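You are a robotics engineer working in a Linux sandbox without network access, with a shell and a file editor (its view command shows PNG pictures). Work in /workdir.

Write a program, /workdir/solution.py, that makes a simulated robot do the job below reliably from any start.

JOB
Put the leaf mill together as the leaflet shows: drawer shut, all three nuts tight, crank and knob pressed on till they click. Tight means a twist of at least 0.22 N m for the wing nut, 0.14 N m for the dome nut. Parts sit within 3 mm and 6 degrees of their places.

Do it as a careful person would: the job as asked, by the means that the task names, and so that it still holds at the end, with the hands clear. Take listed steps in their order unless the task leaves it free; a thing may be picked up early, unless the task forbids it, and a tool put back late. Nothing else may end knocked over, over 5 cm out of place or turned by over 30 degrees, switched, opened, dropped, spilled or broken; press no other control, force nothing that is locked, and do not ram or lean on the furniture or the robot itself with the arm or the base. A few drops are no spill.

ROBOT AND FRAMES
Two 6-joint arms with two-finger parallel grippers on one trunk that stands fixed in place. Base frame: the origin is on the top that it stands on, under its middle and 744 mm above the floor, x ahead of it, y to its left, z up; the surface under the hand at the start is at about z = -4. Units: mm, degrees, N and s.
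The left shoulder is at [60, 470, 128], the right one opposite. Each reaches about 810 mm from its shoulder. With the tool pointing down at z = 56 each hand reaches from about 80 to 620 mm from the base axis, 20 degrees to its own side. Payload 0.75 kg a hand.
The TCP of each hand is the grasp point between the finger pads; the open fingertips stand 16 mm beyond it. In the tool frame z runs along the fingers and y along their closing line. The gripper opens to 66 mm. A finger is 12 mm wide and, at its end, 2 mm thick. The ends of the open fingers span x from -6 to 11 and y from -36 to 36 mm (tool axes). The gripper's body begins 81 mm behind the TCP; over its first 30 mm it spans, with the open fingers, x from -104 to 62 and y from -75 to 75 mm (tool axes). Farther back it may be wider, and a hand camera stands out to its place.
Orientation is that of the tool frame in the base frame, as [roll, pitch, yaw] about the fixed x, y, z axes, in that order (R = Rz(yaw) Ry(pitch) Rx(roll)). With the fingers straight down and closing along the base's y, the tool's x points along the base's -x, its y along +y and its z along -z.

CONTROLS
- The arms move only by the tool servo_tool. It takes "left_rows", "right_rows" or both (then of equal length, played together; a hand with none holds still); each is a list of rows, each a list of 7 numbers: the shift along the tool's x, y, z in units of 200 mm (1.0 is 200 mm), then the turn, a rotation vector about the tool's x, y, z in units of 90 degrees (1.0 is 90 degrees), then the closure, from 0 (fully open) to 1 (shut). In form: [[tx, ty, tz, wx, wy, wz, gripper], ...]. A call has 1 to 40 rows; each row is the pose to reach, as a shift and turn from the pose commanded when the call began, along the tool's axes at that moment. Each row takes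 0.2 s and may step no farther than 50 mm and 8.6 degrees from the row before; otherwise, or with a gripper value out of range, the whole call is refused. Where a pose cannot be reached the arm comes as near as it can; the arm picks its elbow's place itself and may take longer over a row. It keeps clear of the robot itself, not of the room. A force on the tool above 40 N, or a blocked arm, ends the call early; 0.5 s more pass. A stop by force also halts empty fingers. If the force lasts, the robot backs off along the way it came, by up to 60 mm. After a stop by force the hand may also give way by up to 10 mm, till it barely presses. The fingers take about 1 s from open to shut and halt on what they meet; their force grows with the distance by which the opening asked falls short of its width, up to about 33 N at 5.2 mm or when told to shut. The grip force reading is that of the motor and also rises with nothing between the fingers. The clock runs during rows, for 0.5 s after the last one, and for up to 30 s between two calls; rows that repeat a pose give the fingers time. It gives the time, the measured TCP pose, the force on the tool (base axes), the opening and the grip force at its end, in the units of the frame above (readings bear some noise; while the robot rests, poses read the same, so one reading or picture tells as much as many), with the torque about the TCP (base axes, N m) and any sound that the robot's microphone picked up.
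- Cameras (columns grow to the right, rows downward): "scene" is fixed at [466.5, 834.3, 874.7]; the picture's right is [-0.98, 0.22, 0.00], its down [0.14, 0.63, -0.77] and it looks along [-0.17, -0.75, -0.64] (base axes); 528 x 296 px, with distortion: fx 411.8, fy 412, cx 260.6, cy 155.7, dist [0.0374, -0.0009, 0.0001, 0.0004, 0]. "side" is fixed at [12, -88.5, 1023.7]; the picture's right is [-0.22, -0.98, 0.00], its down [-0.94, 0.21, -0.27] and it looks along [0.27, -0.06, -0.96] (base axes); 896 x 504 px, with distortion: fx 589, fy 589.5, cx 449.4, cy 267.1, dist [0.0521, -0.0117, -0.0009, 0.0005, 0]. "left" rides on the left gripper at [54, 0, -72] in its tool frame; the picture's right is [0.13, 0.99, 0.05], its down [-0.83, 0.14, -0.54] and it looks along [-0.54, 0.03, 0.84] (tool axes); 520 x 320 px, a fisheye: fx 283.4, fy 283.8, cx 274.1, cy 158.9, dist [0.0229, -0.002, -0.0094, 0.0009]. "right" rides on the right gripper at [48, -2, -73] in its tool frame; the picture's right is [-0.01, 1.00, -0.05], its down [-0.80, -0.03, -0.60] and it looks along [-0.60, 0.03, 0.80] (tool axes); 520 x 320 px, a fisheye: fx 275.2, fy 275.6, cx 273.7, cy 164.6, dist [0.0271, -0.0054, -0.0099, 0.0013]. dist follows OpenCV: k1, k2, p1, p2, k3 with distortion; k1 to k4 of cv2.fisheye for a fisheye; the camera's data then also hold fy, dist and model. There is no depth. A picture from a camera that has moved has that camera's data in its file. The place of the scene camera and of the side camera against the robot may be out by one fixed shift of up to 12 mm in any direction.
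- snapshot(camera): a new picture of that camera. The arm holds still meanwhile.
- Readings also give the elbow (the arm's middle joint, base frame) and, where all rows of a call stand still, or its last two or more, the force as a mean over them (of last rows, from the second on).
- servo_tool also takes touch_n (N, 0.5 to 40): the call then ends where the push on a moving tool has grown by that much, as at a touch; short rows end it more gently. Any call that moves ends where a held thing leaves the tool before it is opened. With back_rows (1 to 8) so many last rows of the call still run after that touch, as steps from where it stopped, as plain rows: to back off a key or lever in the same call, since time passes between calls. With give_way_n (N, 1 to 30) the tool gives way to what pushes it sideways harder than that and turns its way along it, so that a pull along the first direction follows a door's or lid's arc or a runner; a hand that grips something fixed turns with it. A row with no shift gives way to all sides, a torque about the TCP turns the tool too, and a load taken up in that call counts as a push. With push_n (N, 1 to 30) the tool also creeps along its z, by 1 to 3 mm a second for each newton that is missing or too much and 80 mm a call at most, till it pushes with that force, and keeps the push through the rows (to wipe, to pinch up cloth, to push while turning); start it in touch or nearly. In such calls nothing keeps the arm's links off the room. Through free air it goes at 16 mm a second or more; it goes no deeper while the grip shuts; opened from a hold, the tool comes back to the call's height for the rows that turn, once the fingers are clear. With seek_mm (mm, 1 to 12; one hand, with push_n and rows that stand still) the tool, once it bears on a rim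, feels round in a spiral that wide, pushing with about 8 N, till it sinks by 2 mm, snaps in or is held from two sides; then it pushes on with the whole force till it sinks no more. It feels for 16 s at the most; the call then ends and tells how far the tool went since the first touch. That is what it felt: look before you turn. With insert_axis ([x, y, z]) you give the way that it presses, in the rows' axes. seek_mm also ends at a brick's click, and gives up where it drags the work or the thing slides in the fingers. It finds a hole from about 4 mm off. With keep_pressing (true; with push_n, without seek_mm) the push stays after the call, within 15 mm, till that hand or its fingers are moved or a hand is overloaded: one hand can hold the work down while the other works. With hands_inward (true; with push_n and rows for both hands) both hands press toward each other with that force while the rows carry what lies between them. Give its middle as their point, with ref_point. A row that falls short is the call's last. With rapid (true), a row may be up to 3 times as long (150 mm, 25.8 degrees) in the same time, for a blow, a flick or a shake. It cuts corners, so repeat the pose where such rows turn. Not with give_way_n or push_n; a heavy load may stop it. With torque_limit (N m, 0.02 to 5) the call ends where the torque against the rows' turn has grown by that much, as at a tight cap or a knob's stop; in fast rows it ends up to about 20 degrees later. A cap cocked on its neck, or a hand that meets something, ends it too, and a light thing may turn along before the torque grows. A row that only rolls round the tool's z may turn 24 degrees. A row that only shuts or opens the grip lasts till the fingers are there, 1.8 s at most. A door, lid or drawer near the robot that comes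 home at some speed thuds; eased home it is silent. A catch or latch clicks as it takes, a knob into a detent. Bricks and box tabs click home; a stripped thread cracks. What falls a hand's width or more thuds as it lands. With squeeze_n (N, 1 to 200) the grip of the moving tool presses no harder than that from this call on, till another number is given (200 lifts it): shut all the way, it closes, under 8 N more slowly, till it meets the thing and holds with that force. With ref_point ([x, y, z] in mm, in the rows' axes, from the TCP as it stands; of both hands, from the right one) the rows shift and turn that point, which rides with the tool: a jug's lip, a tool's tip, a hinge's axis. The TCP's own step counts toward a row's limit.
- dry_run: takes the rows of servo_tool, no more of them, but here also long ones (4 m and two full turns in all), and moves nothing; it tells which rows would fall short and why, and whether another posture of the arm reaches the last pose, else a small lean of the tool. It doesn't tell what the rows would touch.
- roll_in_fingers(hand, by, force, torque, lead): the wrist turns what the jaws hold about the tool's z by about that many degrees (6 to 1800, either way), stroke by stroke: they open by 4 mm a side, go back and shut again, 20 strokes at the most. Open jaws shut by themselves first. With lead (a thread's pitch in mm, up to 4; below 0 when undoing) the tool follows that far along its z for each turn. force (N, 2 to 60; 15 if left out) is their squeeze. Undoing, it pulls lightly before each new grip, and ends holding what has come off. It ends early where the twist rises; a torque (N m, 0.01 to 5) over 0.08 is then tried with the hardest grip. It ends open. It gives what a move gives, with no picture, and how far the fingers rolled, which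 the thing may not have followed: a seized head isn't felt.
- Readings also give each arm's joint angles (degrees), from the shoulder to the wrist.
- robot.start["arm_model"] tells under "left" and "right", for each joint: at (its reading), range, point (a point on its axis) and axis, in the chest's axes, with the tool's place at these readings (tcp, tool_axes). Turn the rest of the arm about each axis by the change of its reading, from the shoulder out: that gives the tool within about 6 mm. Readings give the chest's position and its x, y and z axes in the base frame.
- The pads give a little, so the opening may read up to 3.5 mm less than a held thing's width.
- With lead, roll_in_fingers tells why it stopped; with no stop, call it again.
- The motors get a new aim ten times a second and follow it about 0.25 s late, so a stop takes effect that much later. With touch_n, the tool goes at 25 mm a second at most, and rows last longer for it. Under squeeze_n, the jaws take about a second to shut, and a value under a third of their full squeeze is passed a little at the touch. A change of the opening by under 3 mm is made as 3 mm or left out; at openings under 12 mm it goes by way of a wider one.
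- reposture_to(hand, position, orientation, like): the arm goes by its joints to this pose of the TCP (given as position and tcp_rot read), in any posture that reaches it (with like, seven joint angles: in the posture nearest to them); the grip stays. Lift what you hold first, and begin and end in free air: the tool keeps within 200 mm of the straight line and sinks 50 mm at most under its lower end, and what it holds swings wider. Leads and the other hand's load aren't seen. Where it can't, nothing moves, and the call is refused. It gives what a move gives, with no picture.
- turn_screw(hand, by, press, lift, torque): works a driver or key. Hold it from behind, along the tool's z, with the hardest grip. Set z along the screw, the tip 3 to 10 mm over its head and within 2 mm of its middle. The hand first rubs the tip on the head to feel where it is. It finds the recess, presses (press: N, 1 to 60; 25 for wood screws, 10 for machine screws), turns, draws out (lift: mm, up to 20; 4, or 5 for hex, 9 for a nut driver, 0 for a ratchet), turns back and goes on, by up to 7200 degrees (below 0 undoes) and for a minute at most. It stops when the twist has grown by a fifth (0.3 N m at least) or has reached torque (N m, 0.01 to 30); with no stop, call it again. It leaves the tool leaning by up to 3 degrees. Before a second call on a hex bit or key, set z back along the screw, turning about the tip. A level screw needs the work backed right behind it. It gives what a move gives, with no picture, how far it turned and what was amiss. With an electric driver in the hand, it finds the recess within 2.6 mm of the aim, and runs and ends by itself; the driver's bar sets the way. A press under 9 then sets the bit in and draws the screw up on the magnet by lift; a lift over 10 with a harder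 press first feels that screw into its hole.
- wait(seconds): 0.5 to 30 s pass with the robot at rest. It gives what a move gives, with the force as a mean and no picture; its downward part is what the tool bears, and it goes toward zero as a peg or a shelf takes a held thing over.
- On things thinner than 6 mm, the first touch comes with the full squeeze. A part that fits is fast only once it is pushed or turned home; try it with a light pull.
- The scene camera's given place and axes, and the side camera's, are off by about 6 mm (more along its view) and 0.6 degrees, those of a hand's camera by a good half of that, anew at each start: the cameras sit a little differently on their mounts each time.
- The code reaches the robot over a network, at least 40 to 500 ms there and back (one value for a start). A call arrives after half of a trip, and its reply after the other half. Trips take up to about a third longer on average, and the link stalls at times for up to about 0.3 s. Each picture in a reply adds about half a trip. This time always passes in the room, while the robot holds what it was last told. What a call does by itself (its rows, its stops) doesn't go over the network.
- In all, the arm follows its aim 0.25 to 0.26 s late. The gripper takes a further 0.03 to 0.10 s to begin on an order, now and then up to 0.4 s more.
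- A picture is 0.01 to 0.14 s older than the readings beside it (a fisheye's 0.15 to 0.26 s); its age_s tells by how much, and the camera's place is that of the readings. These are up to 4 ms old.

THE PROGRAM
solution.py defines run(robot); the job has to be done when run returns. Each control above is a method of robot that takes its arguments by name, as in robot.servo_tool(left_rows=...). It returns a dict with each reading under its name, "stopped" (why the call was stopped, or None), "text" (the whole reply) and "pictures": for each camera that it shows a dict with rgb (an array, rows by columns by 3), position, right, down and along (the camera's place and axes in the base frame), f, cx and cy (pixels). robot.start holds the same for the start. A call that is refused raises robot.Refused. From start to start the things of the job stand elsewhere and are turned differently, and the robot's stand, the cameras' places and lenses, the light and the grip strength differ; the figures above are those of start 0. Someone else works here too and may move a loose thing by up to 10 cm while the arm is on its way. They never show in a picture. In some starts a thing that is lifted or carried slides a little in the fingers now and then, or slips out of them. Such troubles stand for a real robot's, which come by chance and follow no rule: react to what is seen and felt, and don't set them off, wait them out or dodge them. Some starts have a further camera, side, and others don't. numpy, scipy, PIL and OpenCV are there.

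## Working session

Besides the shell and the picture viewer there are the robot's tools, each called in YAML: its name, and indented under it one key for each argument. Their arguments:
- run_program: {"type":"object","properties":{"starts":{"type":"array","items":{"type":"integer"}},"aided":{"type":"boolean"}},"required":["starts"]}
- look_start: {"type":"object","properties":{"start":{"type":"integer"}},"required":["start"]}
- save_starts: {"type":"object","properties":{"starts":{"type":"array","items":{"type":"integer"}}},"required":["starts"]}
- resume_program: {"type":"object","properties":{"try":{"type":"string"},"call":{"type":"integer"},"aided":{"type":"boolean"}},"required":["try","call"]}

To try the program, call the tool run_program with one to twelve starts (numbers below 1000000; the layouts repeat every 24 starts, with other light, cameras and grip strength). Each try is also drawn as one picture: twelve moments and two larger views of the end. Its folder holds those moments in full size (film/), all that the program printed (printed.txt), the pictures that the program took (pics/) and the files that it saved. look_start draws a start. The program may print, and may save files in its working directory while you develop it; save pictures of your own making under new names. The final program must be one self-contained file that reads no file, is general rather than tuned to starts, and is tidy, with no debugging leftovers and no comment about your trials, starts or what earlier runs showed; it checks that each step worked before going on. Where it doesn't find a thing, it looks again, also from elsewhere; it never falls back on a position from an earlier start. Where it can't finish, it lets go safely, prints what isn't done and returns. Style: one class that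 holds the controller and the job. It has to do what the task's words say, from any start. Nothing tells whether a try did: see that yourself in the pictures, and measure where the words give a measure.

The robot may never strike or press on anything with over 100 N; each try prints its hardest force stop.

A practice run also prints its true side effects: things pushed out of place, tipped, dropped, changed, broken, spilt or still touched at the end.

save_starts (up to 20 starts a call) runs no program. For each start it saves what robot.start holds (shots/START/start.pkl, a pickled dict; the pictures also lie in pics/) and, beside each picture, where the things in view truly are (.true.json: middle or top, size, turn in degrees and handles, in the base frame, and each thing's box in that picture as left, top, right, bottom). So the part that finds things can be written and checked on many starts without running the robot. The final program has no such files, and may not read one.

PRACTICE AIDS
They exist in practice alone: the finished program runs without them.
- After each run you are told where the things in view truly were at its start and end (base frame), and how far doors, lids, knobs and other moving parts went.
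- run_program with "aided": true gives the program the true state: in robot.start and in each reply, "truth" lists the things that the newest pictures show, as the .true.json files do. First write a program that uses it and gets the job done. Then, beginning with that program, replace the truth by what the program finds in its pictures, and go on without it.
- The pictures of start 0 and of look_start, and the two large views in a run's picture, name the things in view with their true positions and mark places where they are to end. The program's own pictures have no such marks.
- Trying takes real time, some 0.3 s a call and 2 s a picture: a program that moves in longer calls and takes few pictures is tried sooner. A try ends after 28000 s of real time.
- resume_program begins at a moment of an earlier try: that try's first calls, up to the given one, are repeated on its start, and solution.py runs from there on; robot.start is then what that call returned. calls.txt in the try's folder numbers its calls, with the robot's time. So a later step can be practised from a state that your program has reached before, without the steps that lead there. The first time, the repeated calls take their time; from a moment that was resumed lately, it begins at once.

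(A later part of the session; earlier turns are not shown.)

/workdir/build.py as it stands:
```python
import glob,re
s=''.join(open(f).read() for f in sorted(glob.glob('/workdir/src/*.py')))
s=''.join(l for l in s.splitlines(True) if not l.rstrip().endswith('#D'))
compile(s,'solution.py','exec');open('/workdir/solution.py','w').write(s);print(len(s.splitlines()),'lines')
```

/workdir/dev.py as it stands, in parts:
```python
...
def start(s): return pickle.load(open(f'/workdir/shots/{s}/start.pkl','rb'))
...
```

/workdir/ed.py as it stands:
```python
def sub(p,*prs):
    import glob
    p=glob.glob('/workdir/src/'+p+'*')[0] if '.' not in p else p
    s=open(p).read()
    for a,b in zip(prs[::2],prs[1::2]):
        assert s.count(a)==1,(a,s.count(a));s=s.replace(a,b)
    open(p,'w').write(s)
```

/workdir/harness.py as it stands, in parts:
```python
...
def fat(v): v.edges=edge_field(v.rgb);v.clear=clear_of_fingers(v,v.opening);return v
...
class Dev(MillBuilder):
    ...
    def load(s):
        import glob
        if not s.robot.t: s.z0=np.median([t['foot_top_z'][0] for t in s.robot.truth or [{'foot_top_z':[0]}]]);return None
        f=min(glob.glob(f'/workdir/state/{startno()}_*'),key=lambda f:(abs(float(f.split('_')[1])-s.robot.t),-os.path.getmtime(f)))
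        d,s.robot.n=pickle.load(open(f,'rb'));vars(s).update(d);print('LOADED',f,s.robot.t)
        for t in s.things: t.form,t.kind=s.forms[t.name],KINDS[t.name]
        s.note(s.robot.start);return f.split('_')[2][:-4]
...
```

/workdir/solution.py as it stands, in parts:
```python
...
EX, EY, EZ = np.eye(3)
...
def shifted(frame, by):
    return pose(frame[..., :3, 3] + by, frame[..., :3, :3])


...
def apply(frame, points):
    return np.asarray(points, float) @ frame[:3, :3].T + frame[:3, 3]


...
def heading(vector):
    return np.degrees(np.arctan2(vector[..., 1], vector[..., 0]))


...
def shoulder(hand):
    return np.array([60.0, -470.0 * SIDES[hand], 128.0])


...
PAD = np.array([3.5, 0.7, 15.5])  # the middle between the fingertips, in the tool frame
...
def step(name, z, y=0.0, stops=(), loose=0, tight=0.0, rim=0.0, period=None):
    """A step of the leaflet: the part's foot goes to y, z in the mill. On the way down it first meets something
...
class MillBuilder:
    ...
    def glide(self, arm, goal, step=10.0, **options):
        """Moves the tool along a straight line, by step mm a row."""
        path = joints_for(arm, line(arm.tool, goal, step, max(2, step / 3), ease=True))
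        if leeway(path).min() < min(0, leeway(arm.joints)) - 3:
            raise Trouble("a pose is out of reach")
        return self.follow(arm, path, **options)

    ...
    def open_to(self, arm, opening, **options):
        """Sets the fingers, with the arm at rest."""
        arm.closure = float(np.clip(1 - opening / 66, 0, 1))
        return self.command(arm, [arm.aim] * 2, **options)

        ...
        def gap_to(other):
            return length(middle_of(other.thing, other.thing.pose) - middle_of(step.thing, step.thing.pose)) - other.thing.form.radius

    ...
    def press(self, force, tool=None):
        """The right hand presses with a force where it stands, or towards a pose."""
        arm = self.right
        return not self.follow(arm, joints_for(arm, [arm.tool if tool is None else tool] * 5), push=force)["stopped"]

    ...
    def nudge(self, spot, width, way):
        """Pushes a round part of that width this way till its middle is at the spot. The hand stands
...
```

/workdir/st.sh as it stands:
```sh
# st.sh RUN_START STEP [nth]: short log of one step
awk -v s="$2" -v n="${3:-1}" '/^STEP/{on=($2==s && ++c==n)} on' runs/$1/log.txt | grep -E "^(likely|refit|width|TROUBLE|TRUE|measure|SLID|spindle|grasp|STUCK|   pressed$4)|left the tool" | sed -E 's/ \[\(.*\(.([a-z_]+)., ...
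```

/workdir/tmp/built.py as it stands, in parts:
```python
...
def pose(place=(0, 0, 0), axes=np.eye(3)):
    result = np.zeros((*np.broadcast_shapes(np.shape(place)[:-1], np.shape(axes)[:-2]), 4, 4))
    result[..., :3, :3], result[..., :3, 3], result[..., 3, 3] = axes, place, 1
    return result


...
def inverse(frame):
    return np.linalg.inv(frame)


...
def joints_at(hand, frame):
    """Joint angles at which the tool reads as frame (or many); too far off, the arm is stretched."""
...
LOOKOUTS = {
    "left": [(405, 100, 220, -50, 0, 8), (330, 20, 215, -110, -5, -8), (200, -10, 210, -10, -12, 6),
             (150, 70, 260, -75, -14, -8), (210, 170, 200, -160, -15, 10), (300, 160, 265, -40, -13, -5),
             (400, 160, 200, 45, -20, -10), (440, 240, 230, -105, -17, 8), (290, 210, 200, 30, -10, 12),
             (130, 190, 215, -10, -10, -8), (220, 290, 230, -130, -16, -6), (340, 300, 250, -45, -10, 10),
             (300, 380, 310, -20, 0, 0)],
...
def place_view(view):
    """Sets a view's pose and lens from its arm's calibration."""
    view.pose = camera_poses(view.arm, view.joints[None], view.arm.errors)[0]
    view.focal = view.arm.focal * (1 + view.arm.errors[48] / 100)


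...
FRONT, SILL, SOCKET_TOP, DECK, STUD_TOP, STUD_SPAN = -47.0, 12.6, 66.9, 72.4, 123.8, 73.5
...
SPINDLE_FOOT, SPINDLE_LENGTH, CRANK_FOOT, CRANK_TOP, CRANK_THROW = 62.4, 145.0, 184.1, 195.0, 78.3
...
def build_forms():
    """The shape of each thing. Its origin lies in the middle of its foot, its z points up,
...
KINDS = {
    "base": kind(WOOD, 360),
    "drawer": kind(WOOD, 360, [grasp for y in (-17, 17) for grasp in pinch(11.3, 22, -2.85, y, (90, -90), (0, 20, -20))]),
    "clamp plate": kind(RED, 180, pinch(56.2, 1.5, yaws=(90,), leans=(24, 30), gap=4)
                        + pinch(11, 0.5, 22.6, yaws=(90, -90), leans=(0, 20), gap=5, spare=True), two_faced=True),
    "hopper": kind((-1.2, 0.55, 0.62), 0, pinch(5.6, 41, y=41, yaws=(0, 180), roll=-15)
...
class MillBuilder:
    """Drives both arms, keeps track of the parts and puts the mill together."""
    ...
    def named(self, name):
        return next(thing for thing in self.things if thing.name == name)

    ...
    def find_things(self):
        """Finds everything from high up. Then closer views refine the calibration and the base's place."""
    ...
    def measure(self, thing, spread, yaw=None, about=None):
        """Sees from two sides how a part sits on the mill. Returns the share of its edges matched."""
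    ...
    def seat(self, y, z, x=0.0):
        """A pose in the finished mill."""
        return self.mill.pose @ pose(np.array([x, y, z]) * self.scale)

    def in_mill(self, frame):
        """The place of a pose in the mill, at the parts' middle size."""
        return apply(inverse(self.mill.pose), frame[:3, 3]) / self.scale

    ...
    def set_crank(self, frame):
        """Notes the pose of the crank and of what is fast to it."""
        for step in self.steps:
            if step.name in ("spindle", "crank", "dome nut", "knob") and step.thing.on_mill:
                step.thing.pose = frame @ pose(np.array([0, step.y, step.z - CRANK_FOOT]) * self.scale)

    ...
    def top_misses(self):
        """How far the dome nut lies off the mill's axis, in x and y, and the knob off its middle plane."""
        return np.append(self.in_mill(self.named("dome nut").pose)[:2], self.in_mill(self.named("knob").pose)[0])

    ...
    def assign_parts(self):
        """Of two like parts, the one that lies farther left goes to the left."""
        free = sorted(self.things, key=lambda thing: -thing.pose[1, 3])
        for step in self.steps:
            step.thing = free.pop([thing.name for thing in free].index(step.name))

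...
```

```bash
cd /workdir && python - <<'E'
from ed import sub
sub('z3','''            others = [other for other in self.steps if not (other is step or other.thing.on_mill or other.moved) and gap_to(other) < 90]''','''            others = [other for other in self.steps
                      if not (other is step or other.thing.on_mill or other.moved) and gap_to(other) < 90]''')
E
python build.py && cp solution.py tmp/solution_056.py && rm -rf tmp/src_v8 && cp -r src tmp/src_v8 && python -c "import solution"; df -h /workdir | tail -1
```

```text
2207 lines
/dev/vda        252G  8.5G   73G  11% /
```

run_program:
  starts: [96,97,98,99,100,101]

```text
start 96: the program ran to its end; ended at 3366 s after 1437 calls; force stops 0; side effects: none; picture: runs/056_start96/film.png
truly, at the start (base frame, mm): powder drawer middle [238.0, 19.0, 18.0], turned -107.0 degrees; foot bearing middle [217.0, -342.0, 8.0], turned -85.0 degrees; spindle middle [562.0, -411.0, 71.0], turned -37.0 degrees; cone burr middle [330.0, -315.0, 9.0], turned -87.0 degrees; ring burr middle [299.0, -501.0, 10.0], turned -97.0 degrees; spacer middle [309.0, 192.0, 10.0], turned -84.0 degrees; spacer middle [304.0, 134.0, 10.0], turned -126.0 degrees; clamp plate middle [472.0, -94.0, 12.0], turned 67.0 degrees; copper hopper middle [429.0, 93.0, 24.0], turned -77.0 degrees; bearing bar middle [383.0, -300.0, 4.0], turned -106.0 degrees; flanged bush middle [188.0, -257.0, 3.0], turned -118.0 degrees; nylon collar middle [197.0, -169.0, 2.0], turned -99.0 degrees; wing nut middle [349.0, 131.0, 6.0], turned -80.0 degrees; wing nut middle [399.0, 193.0, 6.0], turned -73.0 degrees; crank middle [453.0, -365.0, 12.0], turned -118.0 degrees; dome nut middle [281.0, -381.0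, 6.0], turned -93.0 degrees
truly, at the end (base frame, mm): powder drawer middle [331.0, -129.0, 30.0], turned -90.0 degrees; foot bearing middle [349.0, -130.0, 66.0], turned -84.0 degrees; spindle middle [349.0, -131.0, 129.0], turned -2.0 degrees; cone burr middle [350.0, -130.0, 90.0], turned -41.0 degrees; ring burr middle [350.0, -131.0, 81.0], turned -36.0 degrees; spacer middle [349.0, -58.0, 81.0], turned -127.0 degrees; spacer middle [350.0, -202.0, 81.0], turned -171.0 degrees; clamp plate middle [350.0, -129.0, 98.0], turned 90.0 degrees; copper hopper middle [350.0, -130.0, 123.0], turned -14.0 degrees; bearing bar middle [349.0, -131.0, 150.0], turned -93.0 degrees; flanged bush middle [349.0, -131.0, 158.0], turned -91.0 degrees; nylon collar middle [350.0, -131.0, 171.0], turned -127.0 degrees; wing nut middle [350.0, -202.0, 112.0], turned 108.0 degrees; wing nut middle [349.0, -58.0, 112.0], turned 122.0 degrees; crank middle [350.0, -170.0, 193.0], turned -89.0 degrees; dome nut middle [349.0, -132.0, 199.0], turned 28.0 degrees
Trouble: the wing nut isn't where it was.
The mill is put together: wing nut at 0.51 N m, wing nut at 0.52 N m, crank clicked, dome nut at 0.33 N m, knob clicked.

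start 97: the program ran to its end; ended at 3525 s after 1554 calls; force stops 0; side effects: none; picture: runs/056_start97/film.png
truly, at the start (base frame, mm): powder drawer middle [151.0, 63.0, 21.0], turned -111.0 degrees; foot bearing middle [215.0, -62.0, 10.0], turned -82.0 degrees; spindle middle [488.0, -363.0, 75.0], turned 43.0 degrees; cone burr middle [121.0, -228.0, 11.0], turned -126.0 degrees; ring burr middle [186.0, -364.0, 12.0], turned -53.0 degrees; spacer middle [123.0, 204.0, 12.0], turned -63.0 degrees; spacer middle [223.0, 296.0, 12.0], turned -64.0 degrees; clamp plate middle [400.0, -21.0, 16.0], turned 90.0 degrees; copper hopper middle [412.0, 207.0, 27.0], turned -103.0 degrees; bearing bar middle [380.0, -259.0, 6.0], turned -116.0 degrees; flanged bush middle [278.0, 206.0, 6.0], turned -118.0 degrees; nylon collar middle [265.0, -196.0, 5.0], turned -103.0 degrees; wing nut middle [193.0, -159.0, 9.0], turned 69.0 degrees; wing nut middle [425.0, 107.0, 9.0], turned -99.0 degrees; crank middle [441.0, -206.0, 14.0], turned -59.0 degrees; dome nut middle [221.0, -294.0, 9.0], turned -104.0 degrees
truly, at the end (base frame, mm): powder drawer middle [282.0, -75.0, 33.0], turned -89.0 degrees; foot bearing middle [302.0, -76.0, 69.0], turned -31.0 degrees; spindle middle [302.0, -77.0, 134.0], turned 93.0 degrees; cone burr middle [302.0, -76.0, 94.0], turned -113.0 degrees; ring burr middle [301.0, -76.0, 85.0], turned -141.0 degrees; spacer middle [302.0, -150.0, 85.0], turned -93.0 degrees; spacer middle [301.0, -2.0, 85.0], turned -109.0 degrees; clamp plate middle [301.0, -75.0, 102.0], turned -89.0 degrees; copper hopper middle [301.0, -75.0, 127.0], turned -97.0 degrees; bearing bar middle [302.0, -76.0, 155.0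], turned -90.0 degrees; flanged bush middle [302.0, -77.0, 164.0], turned -110.0 degrees; nylon collar middle [302.0, -77.0, 177.0], turned 177.0 degrees; wing nut middle [302.0, -150.0, 117.0], turned -138.0 degrees; wing nut middle [301.0, -3.0, 117.0], turned 55.0 degrees; crank middle [302.0, -116.0, 199.0], turned -90.0 degrees; dome nut middle [302.0, -77.0, 205.0], turned -80.0 degrees
The mill is put together: wing nut at 0.55 N m, wing nut at 0.53 N m, crank clicked, dome nut at 0.35 N m, knob clicked.

start 98: the program ran to its end; ended at 4134 s after 1781 calls; force stops 1, the hardest at 40 N; side effects: none; picture: runs/056_start98/film.png
truly, at the start (base frame, mm): powder drawer middle [393.0, 71.0, 13.0], turned 99.0 degrees; foot bearing middle [126.0, -193.0, 2.0], turned -74.0 degrees; spindle middle [494.0, -383.0, 66.0], turned 95.0 degrees; cone burr middle [221.0, -213.0, 3.0], turned -117.0 degrees; ring burr middle [215.0, -473.0, 4.0], turned -78.0 degrees; spacer middle [332.0, 249.0, 4.0], turned -129.0 degrees; spacer middle [297.0, 210.0, 4.0], turned -69.0 degrees; clamp plate middle [436.0, -87.0, 5.0], turned 75.0 degrees; copper hopper middle [203.0, 70.0, 18.0], turned -80.0 degrees; bearing bar middle [378.0, -280.0, -2.0], turned -85.0 degrees; flanged bush middle [210.0, -345.0, -3.0], turned -81.0 degrees; nylon collar middle [281.0, 147.0, -4.0], turned -55.0 degrees; wing nut middle [316.0, -245.0, 0.0], turned -112.0 degrees; wing nut middle [374.0, 181.0, 0.0], turned -44.0 degrees; crank middle [448.0, -257.0, 6.0], turned -67.0 degrees; dome nut middle [265.0, -422.0, 0.0], turned -78.0 degrees
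truly, at the end (base frame, mm): powder drawer middle [304.0, -111.0, 24.0], turned -88.0 degrees; foot bearing middle [323.0, -111.0, 61.0], turned -99.0 degrees; spindle middle [324.0, -112.0, 125.0], turned 139.0 degrees; cone burr middle [324.0, -112.0, 85.0], turned -158.0 degrees; ring burr middle [323.0, -111.0, 76.0], turned 134.0 degrees; spacer middle [321.0, -38.0, 76.0], turned -172.0 degrees; spacer middle [326.0, -185.0, 76.0], turned -129.0 degrees; clamp plate middle [324.0, -112.0, 94.0], turned 92.0 degrees; copper hopper middle [324.0, -112.0, 119.0], turned -108.0 degrees; bearing bar middle [324.0, -113.0, 147.0], turned 91.0 degrees; flanged bush middle [324.0, -113.0, 155.0], turned -15.0 degrees; nylon collar middle [324.0, -113.0, 168.0], turned -136.0 degrees; wing nut middle [326.0, -184.0, 108.0], turned -122.0 degrees; wing nut middle [321.0, -38.0, 108.0], turned -113.0 degrees; crank middle [326.0, -152.0, 190.0], turned -87.0 degrees; dome nut middle [324.0, -114.0, 196.0], turned -13.0 degrees
Trouble: the spindle doesn't stand upright.
The mill is put together: wing nut at 0.43 N m, wing nut at 0.53 N m, crank clicked, dome nut at 0.29 N m, knob clicked.

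start 99: the program ran to its end; ended at 3124 s after 1472 calls; force stops 0; side effects: none; picture: runs/056_start99/film.png
truly, at the start (base frame, mm): powder drawer middle [219.0, 47.0, 14.0], turned -101.0 degrees; foot bearing middle [205.0, -109.0, 3.0], turned -39.0 degrees; spindle middle [548.0, -377.0, 67.0], turned -7.0 degrees; cone burr middle [141.0, -309.0, 4.0], turned -76.0 degrees; ring burr middle [272.0, -397.0, 5.0], turned -125.0 degrees; spacer middle [336.0, 71.0, 5.0], turned -122.0 degrees; spacer middle [218.0, 228.0, 5.0], turned -122.0 degrees; clamp plate middle [470.0, -76.0, 6.0], turned -63.0 degrees; copper hopper middle [399.0, 137.0, 19.0], turned -64.0 degrees; bearing bar middle [434.0, -268.0, -1.0], turned -91.0 degrees; flanged bush middle [383.0, -296.0, -1.0], turned -75.0 degrees; nylon collar middle [306.0, 266.0, -3.0], turned -65.0 degrees; wing nut middle [382.0, -357.0, 2.0], turned 69.0 degrees; wing nut middle [406.0, 251.0, 2.0], turned -76.0 degrees; crank middle [492.0, -224.0, 7.0], turned -102.0 degrees; dome nut middle [376.0, -227.0, 1.0], turned -80.0 degrees
truly, at the end (base frame, mm): powder drawer middle [328.0, -86.0, 25.0], turned -84.0 degrees; foot bearing middle [347.0, -85.0, 61.0], turned -51.0 degrees; spindle middle [347.0, -85.0, 125.0], turned 37.0 degrees; cone burr middle [348.0, -85.0, 86.0], turned -117.0 degrees; ring burr middle [347.0, -86.0, 77.0], turned -15.0 degrees; spacer middle [354.0, -157.0, 77.0], turned -163.0 degrees; spacer middle [341.0, -12.0, 77.0], turned -148.0 degrees; clamp plate middle [348.0, -84.0, 94.0], turned -84.0 degrees; copper hopper middle [347.0, -84.0, 119.0], turned -104.0 degrees; bearing bar middle [347.0, -86.0, 147.0], turned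 -86.0 degrees; flanged bush middle [347.0, -85.0, 155.0], turned -12.0 degrees; nylon collar middle [347.0, -85.0, 168.0], turned -156.0 degrees; wing nut middle [355.0, -157.0, 108.0], turned 59.0 degrees; wing nut middle [341.0, -12.0, 108.0], turned -122.0 degrees; crank middle [351.0, -124.0, 189.0], turned -84.0 degrees; dome nut middle [347.0, -86.0, 196.0], turned -57.0 degrees
Trouble: the cone burr doesn't go on.
The mill is put together: wing nut at 0.45 N m, wing nut at 0.54 N m, crank clicked, dome nut at 0.31 N m, knob clicked.

start 100: the program ran to its end; ended at 3269 s after 1508 calls; force stops 0; side effects: none; picture: runs/056_start100/film.png
truly, at the start (base frame, mm): powder drawer middle [259.0, 21.0, 19.0], turned -95.0 degrees; foot bearing middle [240.0, -254.0, 8.0], turned -118.0 degrees; spindle middle [505.0, -469.0, 75.0], turned 105.0 degrees; cone burr middle [145.0, -230.0, 9.0], turned -41.0 degrees; ring burr middle [212.0, -445.0, 10.0], turned -101.0 degrees; spacer middle [160.0, 55.0, 10.0], turned -90.0 degrees; spacer middle [122.0, 176.0, 10.0], turned -108.0 degrees; clamp plate middle [454.0, -141.0, 11.0], turned 74.0 degrees; copper hopper middle [398.0, 52.0, 25.0], turned -101.0 degrees; bearing bar middle [358.0, -316.0, 4.0], turned -79.0 degrees; flanged bush middle [294.0, 178.0, 4.0], turned -91.0 degrees; nylon collar middle [237.0, -191.0, 2.0], turned -81.0 degrees; wing nut middle [239.0, -324.0, 7.0], turned -157.0 degrees; wing nut middle [330.0, 165.0, 7.0], turned -72.0 degrees; crank middle [469.0, -335.0, 12.0], turned -86.0 degrees; dome nut middle [310.0, -394.0, 6.0], turned -106.0 degrees
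truly, at the end (base frame, mm): powder drawer middle [307.0, -143.0, 32.0], turned -91.0 degrees; foot bearing middle [327.0, -145.0, 69.0], turned -136.0 degrees; cone burr middle [327.0, -145.0, 95.0], turned -87.0 degrees; ring burr middle [326.0, -145.0, 85.0], turned 168.0 degrees; spacer middle [325.0, -221.0, 85.0], turned -122.0 degrees; spacer middle [328.0, -69.0, 85.0], turned -111.0 degrees; clamp plate middle [327.0, -144.0, 104.0], turned -91.0 degrees; copper hopper middle [326.0, -145.0, 130.0], turned -131.0 degrees; bearing bar middle [327.0, -146.0, 159.0], turned 89.0 degrees; flanged bush middle [327.0, -146.0, 167.0], turned -91.0 degrees; nylon collar middle [327.0, -146.0, 181.0], turned 124.0 degrees; wing nut middle [325.0, -221.0, 118.0], turned 70.0 degrees; wing nut middle [329.0, -69.0, 118.0], turned 76.0 degrees; crank middle [326.0, -187.0, 203.0], turned -91.0 degrees; dome nut middle [327.0, -147.0, 210.0], turned -17.0 degrees; crank knob middle [325.0, -228.0, 217.0], turned -51.0 degrees
Trouble: the drawer isn't shut.
The mill is put together: wing nut at 0.59 N m, wing nut at 0.51 N m, crank clicked, dome nut at 0.37 N m, knob clicked.

start 101: the program ran to its end; ended at 4976 s after 1873 calls; force stops 0; side effects: none; picture: runs/056_start101/film.png
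truly, at the start (base frame, mm): powder drawer middle [421.0, 93.0, 21.0], turned 84.0 degrees; foot bearing middle [270.0, -197.0, 11.0], turned -91.0 degrees; spindle middle [512.0, -437.0, 74.0], turned 101.0 degrees; cone burr middle [138.0, -298.0, 12.0], turned -75.0 degrees; ring burr middle [239.0, -424.0, 13.0], turned -76.0 degrees; spacer middle [326.0, 202.0, 13.0], turned -119.0 degrees; spacer middle [191.0, 62.0, 13.0], turned -92.0 degrees; clamp plate middle [446.0, -72.0, 14.0], turned 101.0 degrees; copper hopper middle [300.0, 99.0, 27.0], turned -84.0 degrees; bearing bar middle [401.0, -282.0, 7.0], turned -89.0 degrees; flanged bush middle [236.0, -277.0, 6.0], turned -68.0 degrees; nylon collar middle [257.0, -330.0, 5.0], turned -128.0 degrees; wing nut middle [283.0, 222.0, 9.0], turned -86.0 degrees; wing nut middle [373.0, -422.0, 9.0], turned 87.0 degrees; crank middle [480.0, -236.0, 15.0], turned -105.0 degrees; dome nut middle [322.0, -405.0, 9.0], turned -128.0 degrees
truly, at the end (base frame, mm): powder drawer middle [326.0, -114.0, 33.0], turned -88.0 degrees; foot bearing middle [345.0, -114.0, 69.0], turned -61.0 degrees; spindle middle [345.0, -115.0, 132.0], turned 160.0 degrees; cone burr middle [345.0, -114.0, 93.0], turned 154.0 degrees; ring burr middle [345.0, -115.0, 84.0], turned -165.0 degrees; spacer middle [343.0, -41.0, 84.0], turned -157.0 degrees; spacer middle [347.0, -186.0, 84.0], turned -122.0 degrees; clamp plate middle [344.0, -113.0, 101.0], turned 92.0 degrees; copper hopper middle [344.0, -113.0, 126.0], turned -134.0 degrees; bearing bar middle [346.0, -115.0, 153.0], turned -89.0 degrees; flanged bush middle [346.0, -116.0, 162.0], turned -16.0 degrees; nylon collar middle [346.0, -116.0, 175.0],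 turned -92.0 degrees; wing nut middle [343.0, -42.0, 115.0], turned -160.0 degrees; wing nut middle [347.0, -186.0, 115.0], turned 4.0 degrees; crank middle [346.0, -155.0, 196.0], turned -89.0 degrees; dome nut middle [346.0, -117.0, 203.0], turned 65.0 degrees
Trouble: the hand was stopped on its way.
Trouble: the drawer isn't where it was.
Trouble: the hand was stopped on its way.
Trouble: the wing nut isn't where it was.
Trouble: the spindle doesn't stand upright.
The mill is put together: wing nut at 0.43 N m, wing nut at 0.42 N m, crank clicked, dome nut at 0.40 N m, knob clicked.
```

```bash
cd /workdir && cat > t_top.py <<'E'
# offline: rebuild the state of an unaided run from its pictures, and measure the top in its last pictures
from harness import *
import glob,json,io,contextlib
F=build_forms()
import lib; lib.build_forms=lambda:F
def pics(d): return sorted(glob.glob(d+'/pics/*t.json'),key=lambda f:int(f.split('/')[-1].split('_')[0]))[2:]
def cam(p): return pose(p['position'],Rotation.from_matrix(np.transpose([p['right'],p['down'],p['along']])).as_matrix())
def view(m,f):
    p=json.load(open(f));arm=m.left if 'left' in f else m.right
    v=SimpleNamespace(arm=arm,joints=joints_at(arm.name,cam(p)@inverse(arm.mount)),rgb=cv2.imread(f[:-4]+'png')[...,::-1].copy(),dist=p['dist'],middle=np.array([p['cx'],p['cy']]),opening=66)
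    place_view(v);return fat(v)
def rebuild(d):
    s=d.split('start')[1];st=pickle.load(open(f'/workdir/shots/{s}/start.pkl','rb'));m=MillBuilder(SimpleNamespace(start=st));c=f'/workdir/tmp/reb{s}.pkl'
    if not os.path.exists(c):
        for a in m.arms: p=st['pictures'][a.name];a.mount=inverse(a.read)@cam(p);a.focal=np.array([p['f'],p['fy']]);a.mounts=[a.mount]*10
        V=[view(m,f) for f in pics(d)[:51]];n=sum(map(len,LOOKOUTS.values()));it=iter(V[n:])
        m.survey=lambda:V[:n];m.look_at=lambda a,s,k,*r:list(islice(it,k));m.make_way_for=lambda a:0
        with contextlib.redirect_stdout(io.StringIO()): m.find_things();m.assign_parts()
        for t in m.things: t.form=t.kind=None
        pickle.dump({k:v for k,v in vars(m).items() if k not in('robot','forms','survey','look_at','make_way_for')},open(c,'wb'))
    vars(m).update(pickle.load(open(c,'rb')))
    for t in m.things: t.form,t.kind=F[t.name],KINDS[t.name]
    for x in m.steps: x.thing.pose=m.seat(x.y,x.z,FRONT*(x.name=='drawer'));x.thing.on_mill=True
    return m
if __name__=='__main__':
  for d in sys.argv[2:]:
    m=rebuild(d);P=pics(d)[-int(sys.argv[1]):];cr=m.named('crank');m.show=m.tell=lambda *a:0;out=[]
    for a,b in zip(P[::2],P[1::2]):
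        V=[view(m,a),view(m,b)];m.look_at=lambda *r:V;m.set_crank(m.seat(0,CRANK_FOOT));R=[]
        with contextlib.redirect_stdout(io.StringIO()):
            q=m.measure(cr,[.05,.05,.1,1.2,1.2,10],about=m.seat(0,SPINDLE_FOOT));m.set_crank(cr.pose)
            for n,z in(('bearing bar',148.9),('hopper',100.6)): t=m.named(n);t.pose=m.seat(0,z);m.measure(t,[2,2,0,0,0,8*(z>140)]);R.append(m.in_mill(t.pose)[1])
        out.append('%.1f %.1f k%.1f b%.1f h%.1f'%(*m.top_misses()*m.scale,*R)+'?'*int(q<.25))
    print(d[-3:],' | '.join(out),flush=True)
E
```

```text
(no output)
```

save_starts:
  starts: [96,97,98,99,100,101]

```text
shots/96: start.pkl, pics/000_scene.true.json, pics/000_right.true.json, pics/000_left.true.json, pics/000_side.true.json
shots/97: start.pkl, pics/000_scene.true.json, pics/000_right.true.json, pics/000_left.true.json, pics/000_side.true.json
shots/98: start.pkl, pics/000_scene.true.json, pics/000_right.true.json, pics/000_left.true.json, pics/000_side.true.json
shots/99: start.pkl, pics/000_scene.true.json, pics/000_right.true.json, pics/000_left.true.json, pics/000_side.true.json
shots/100: start.pkl, pics/000_scene.true.json, pics/000_right.true.json, pics/000_left.true.json, pics/000_side.true.json
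shots/101: start.pkl, pics/000_scene.true.json, pics/000_right.true.json, pics/000_left.true.json, pics/000_side.true.json
```

```bash
cd /workdir && (python t_top.py 64 runs/056_start101 > tmp/t101.txt 2>&1 & python t_top.py 64 runs/056_start98 > tmp/t98.txt 2>&1; wait); cat tmp/t101.txt tmp/t98.txt
```

```text
101 0.8 -1.2 k2.5 b0.3 h1.4 | -1.6 -2.1 k-0.5 b-0.1 h1.5 | 1.3 -1.7 k2.2 b0.3 h1.7 | -3.1 -2.1 k-2.0 b-0.3 h1.6 | 0.3 -2.3 k1.6 b-0.3 h1.6 | 4.5 -1.7 k5.9 b-0.3 h1.3 | -0.8 -2.8 k1.7 b-0.5 h1.6 | 2.1 -3.2 k5.9 b-1.3 h0.3 | 2.6 -2.4 k7.9 b-0.7 h1.1 | 0.3 -2.9 k5.7 b-0.7 h1.5 | 2.8 -2.4 k10.1 b-0.6 h1.2 | -0.7 -3.3 k7.1 b-1.0 h1.2 | 3.4 -1.9 k13.2 b-0.3 h1.4 | -0.7 -2.5 k10.4 b-0.3 h2.0 | -0.8 -1.7 k0.5 b-0.3 h2.1 | 1.9 -1.3 k1.0 b-0.8 h1.1 | 2.4 -0.9 k1.9 b-0.9 h0.7 | 1.5 -2.2 k1.7 b-0.5 h0.8 | 1.9 -2.9 k3.1 b-1.1 h0.3 | 2.6 -3.1 k4.4 b-1.2 h0.3 | -2.2 -3.4 k0.8 b-1.4 h0.7 | 0.2 -2.5 k4.1 b-0.8 h1.0 | 0.9 -2.0 k6.2 b-0.3 h1.4 | 1.7 -2.3 k10.5 b-0.6 h1.0 | 3.0 -1.7 k13.4 b-0.2 h1.4 | -2.0 -2.6 k8.6 b-0.3 h1.8 | -1.5 -1.8 k1.0 b-0.3 h2.0 | 0.7 -2.0 k4.2 b-0.4 h1.4 | -2.2 -2.2 k-0.8 b-0.3 h1.9 | 0.7 -2.9 k2.0 b-0.6 h1.7 | -0.4 -2.5 k-1.0 b-0.6 h1.6 | 2.3 -1.8 k0.4 b-0.6 h1.2
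t98 2.4 -1.6 k0.7 b-3.0 h-1.5 | 1.3 -4.9 k0.1 b-2.7 h-1.7 | -0.8 -5.5 k-1.6 b-3.0 h-1.3 | 1.2 -4.1 k0.5 b-2.2 h-0.8 | 2.1 -3.9 k3.2 b-2.0 h-0.6 | 1.9 -3.9 k3.3 b-2.0 h-0.5 | 2.6 -4.1 k5.4 b-2.3 h-0.7 | 2.6 -3.8 k7.4 b-2.0 h-0.5 | 4.2 -2.4 k12.0 b-2.1 h-0.6 | -0.3 -3.0 k7.2 b-2.2 h-0.3 | 3.0 -2.4 k12.8 b-2.1 h-0.6 | -1.0 -3.0 k8.4 b-2.2 h-0.3 | 1.8 -2.6 k12.4 b-2.2 h-0.6 | -0.7 -2.9 k9.8 b-2.1 h-0.1 | 2.3 -2.9 k13.4 b-2.4 h-0.7 | 0.3 -3.3 k11.3 b-2.3 h-0.5 | 4.1 -2.5 k19.0 b-2.3 h-0.6 | 4.5 -2.3 k17.6 b-2.1 h-0.6 | 4.2 -2.4 k17.2 b-2.4 h-0.9 | 3.8 -2.3 k17.0 b-2.2 h-1.4 | 1.3 -4.0 k1.7 b-3.0 h-1.4 | 4.0 -2.3 k5.6 b-2.0 h-0.8 | -1.6 -2.9 k-0.2 b-2.1 h-0.7 | 0.7 -2.4 k2.9 b-1.9 h-0.7 | 1.4 -2.1 k4.7 b-1.8 h-0.8 | -0.7 -2.3 k2.9 b-1.7 h-0.3 | 1.7 -1.9 k5.8 b-1.5 h-0.3 | -0.2 -2.3 k4.0 b-1.7 h-0.4 | -0.9 -2.3 k-1.1 b-1.5 h-0.0 | 1.8 -2.1 k2.0 b-1.7 h-0.7 | -0.7 -2.2 k0.1 b-1.6 h-0.2 | 2.1 -1.0 k1.7 b-1.7 h-0.5
```

```bash
cd /workdir && python - <<'E'
from ed import sub
sub('z3','''    def nudge(self, spot, width, way):
        """Pushes a round part of that width this way till its middle is at the spot. The hand stands
        still beyond the spot, so that only one of the closing fingers meets the part."""
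        arm, outwards = self.right, heading(spot - shoulder("right"))
''','''    def nudge(self, place, width, way, play):
        """Pushes a round part of that width this way, past its place by its play, and lets it come back gently.
        The hand stands still a little farther on, so that only one of the closing fingers meets the part."""
        arm, spot, outwards = self.right, place + play * way, heading(place - shoulder("right"))
''','''(apply(arm.tool, PAD) - spot) @ way)
        self.open_to(arm, 66)
''','''(apply(arm.tool, PAD) - spot) @ way)
        if play > 3:
            self.glide(arm, shifted(tool, -(play + 2) * way), 0.8, push=0 * EZ)
        self.open_to(arm, 66)
''','''self.nudge(self.seat(*place)[:3, 3] + way * play, width * self.scale, way)''','''self.nudge(self.seat(*place)[:3, 3], width * self.scale, way, play)''',
'''[x, y - 1, 0.7 * min(knob_x, 1.5 + 0.1 * count)]''','''[x, y - 1 - 0.08 * count, 0.7 * min(knob_x, 1.5 + 0.2 * count)]''',
'''np.clip(-0.8 * sign * self.top_misses()[worst], -1.4, 1.4), -1.5, 9)''','''np.clip(-0.6 * sign * self.top_misses()[worst], -1.4, 1.4), -1.5, 8.5)''',
'''        arm = self.right
        for tries in range(10 if step.tight''','''        arm = self.right
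        sideways = 4 * EY * (step.name == "clamp plate")  # all that it bears will be drawn the other way by the crank's weight
        for tries in range(10 if step.tight''','''                self.press(-EZ * force, tool)
''','''                self.press(sideways - EZ * force, tool)
''')
E
python build.py && cp solution.py tmp/solution_057.py && python -c "import solution" && grep -n "def nudge" -A44 solution.py | cut -d- -f2-; for s in 90 91 93 95; do bash st.sh 050_start$s clamp | grep "pressed\|measure"; done; grep "^measure clamp" runs/04[56]*/log.txt | sed 's/.*\[//; s/\].*//' | awk '{printf "%s ", $2}'
```

```text
2210 lines
2093:    def nudge(self, place, width, way, play):
        """Pushes a round part of that width this way, past its place by its play, and lets it come back gently.
        The hand stands still a little farther on, so that only one of the closing fingers meets the part."""
        arm, spot, outwards = self.right, place + play * way, heading(place - shoulder("right"))
        tool = pose(spot + 3 * way) @ fingertips(outwards + wrapped(heading(way) + 90 - outwards, 180))
        arm.closure = 0.0
        self.travel(arm, shifted(tool, EZ * 30))
        self.settle(arm, tool, 0.8)
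        self.open_to(arm, width + 2 * (apply(arm.tool, PAD) - spot) @ way)
        if play > 3:
            self.glide(arm, shifted(tool, -(play + 2) * way), 0.8, push=0 * EZ)
        self.open_to(arm, 66)
        self.glide(arm, shifted(tool, EZ * 30))

    def straighten(self):
        """Sets the bearing bar and the crank as the leaflet shows them, and the spindle upright. The top has
        to be nudged past its place by its play, most of all against the crank's weight. Each nudge tells more of it."""
        dome, knob, plays = (0, CRANK_TOP + 4.5, 25.8), (-CRANK_THROW, CRANK_TOP + 17, 27.4), {}
        self.straighten_bar()
        self.turn_crank(0, 8)
        for count in range(15):
            x, y, knob_x = np.abs(self.top_misses())
            if np.hypot(max(x, knob_x), y) < 1.7 + 0.07 * count:
                if abs(self.bar_twist()) > 4.5:
                    raise Trouble("the bearing bar isn't straight")
                return
            worst = int(np.argmax([x, y - 1 - 0.08 * count, 0.7 * min(knob_x, 1.5 + 0.2 * count)]))
            *place, width = (dome, dome, knob)[worst]
            sign = -np.sign(self.top_misses()[worst])
            way, play = sign * self.mill.pose[:3, worst % 2], plays.get((worst, sign), (0.8, 2.5 + 2 * sign, 0)[worst])
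            self.nudge(self.seat(*place)[:3, 3], width * self.scale, way, play)
            self.find_crank()
            plays[worst, sign] = np.clip(play + np.clip(-0.6 * sign * self.top_misses()[worst], -1.4, 1.4), -1.5, 8.5)
        raise Trouble("the spindle doesn't stand upright")

    def top_misses(self):
        """How far the dome nut lies off the mill's axis, in x and y, and the knob off its middle plane."""
        return np.append(self.in_mill(self.named("dome nut").pose)[:2], self.in_mill(self.named("knob").pose)[0])

    def let_go(self):
        """After trouble: a part that is on the mill stays there, any other is set down."""
        for arm in self.arms:
            if arm.load:
                self.check_load(arm)
            thing = arm.load
 pressed 5 [-0.2 0.4 0.3]
measure clamp plate 0.61 0.61 [ 0.29 0.86 99.96] 0.2 tilt 0.0
 pressed 5 [-0 -0.4 0.5]
measure clamp plate 0.55 0.55 [ 0.09 1.18 99.4 ] -0.1 tilt 0.2
 pressed 5 [0.3 0.7 0.7]
measure clamp plate 0.65 0.65 [ 0.56 1.07 99.65] 0.2 tilt 0.1
 pressed 5 [ 0.3 -0.1 0.7]
measure clamp plate 0.66 0.66 [ 0.35 0.59 99.69] 0.2 tilt 0.2
0.86 0.39 0.49 -0.02 -0.35 0.81 0.78 0.83 1. 
```

```bash
cd /workdir && cmp solution.py tmp/solution_057.py && wc solution.py && python -c "import solution; print('ok')"
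```

```text
  2210  14916 123360 solution.py
ok
```

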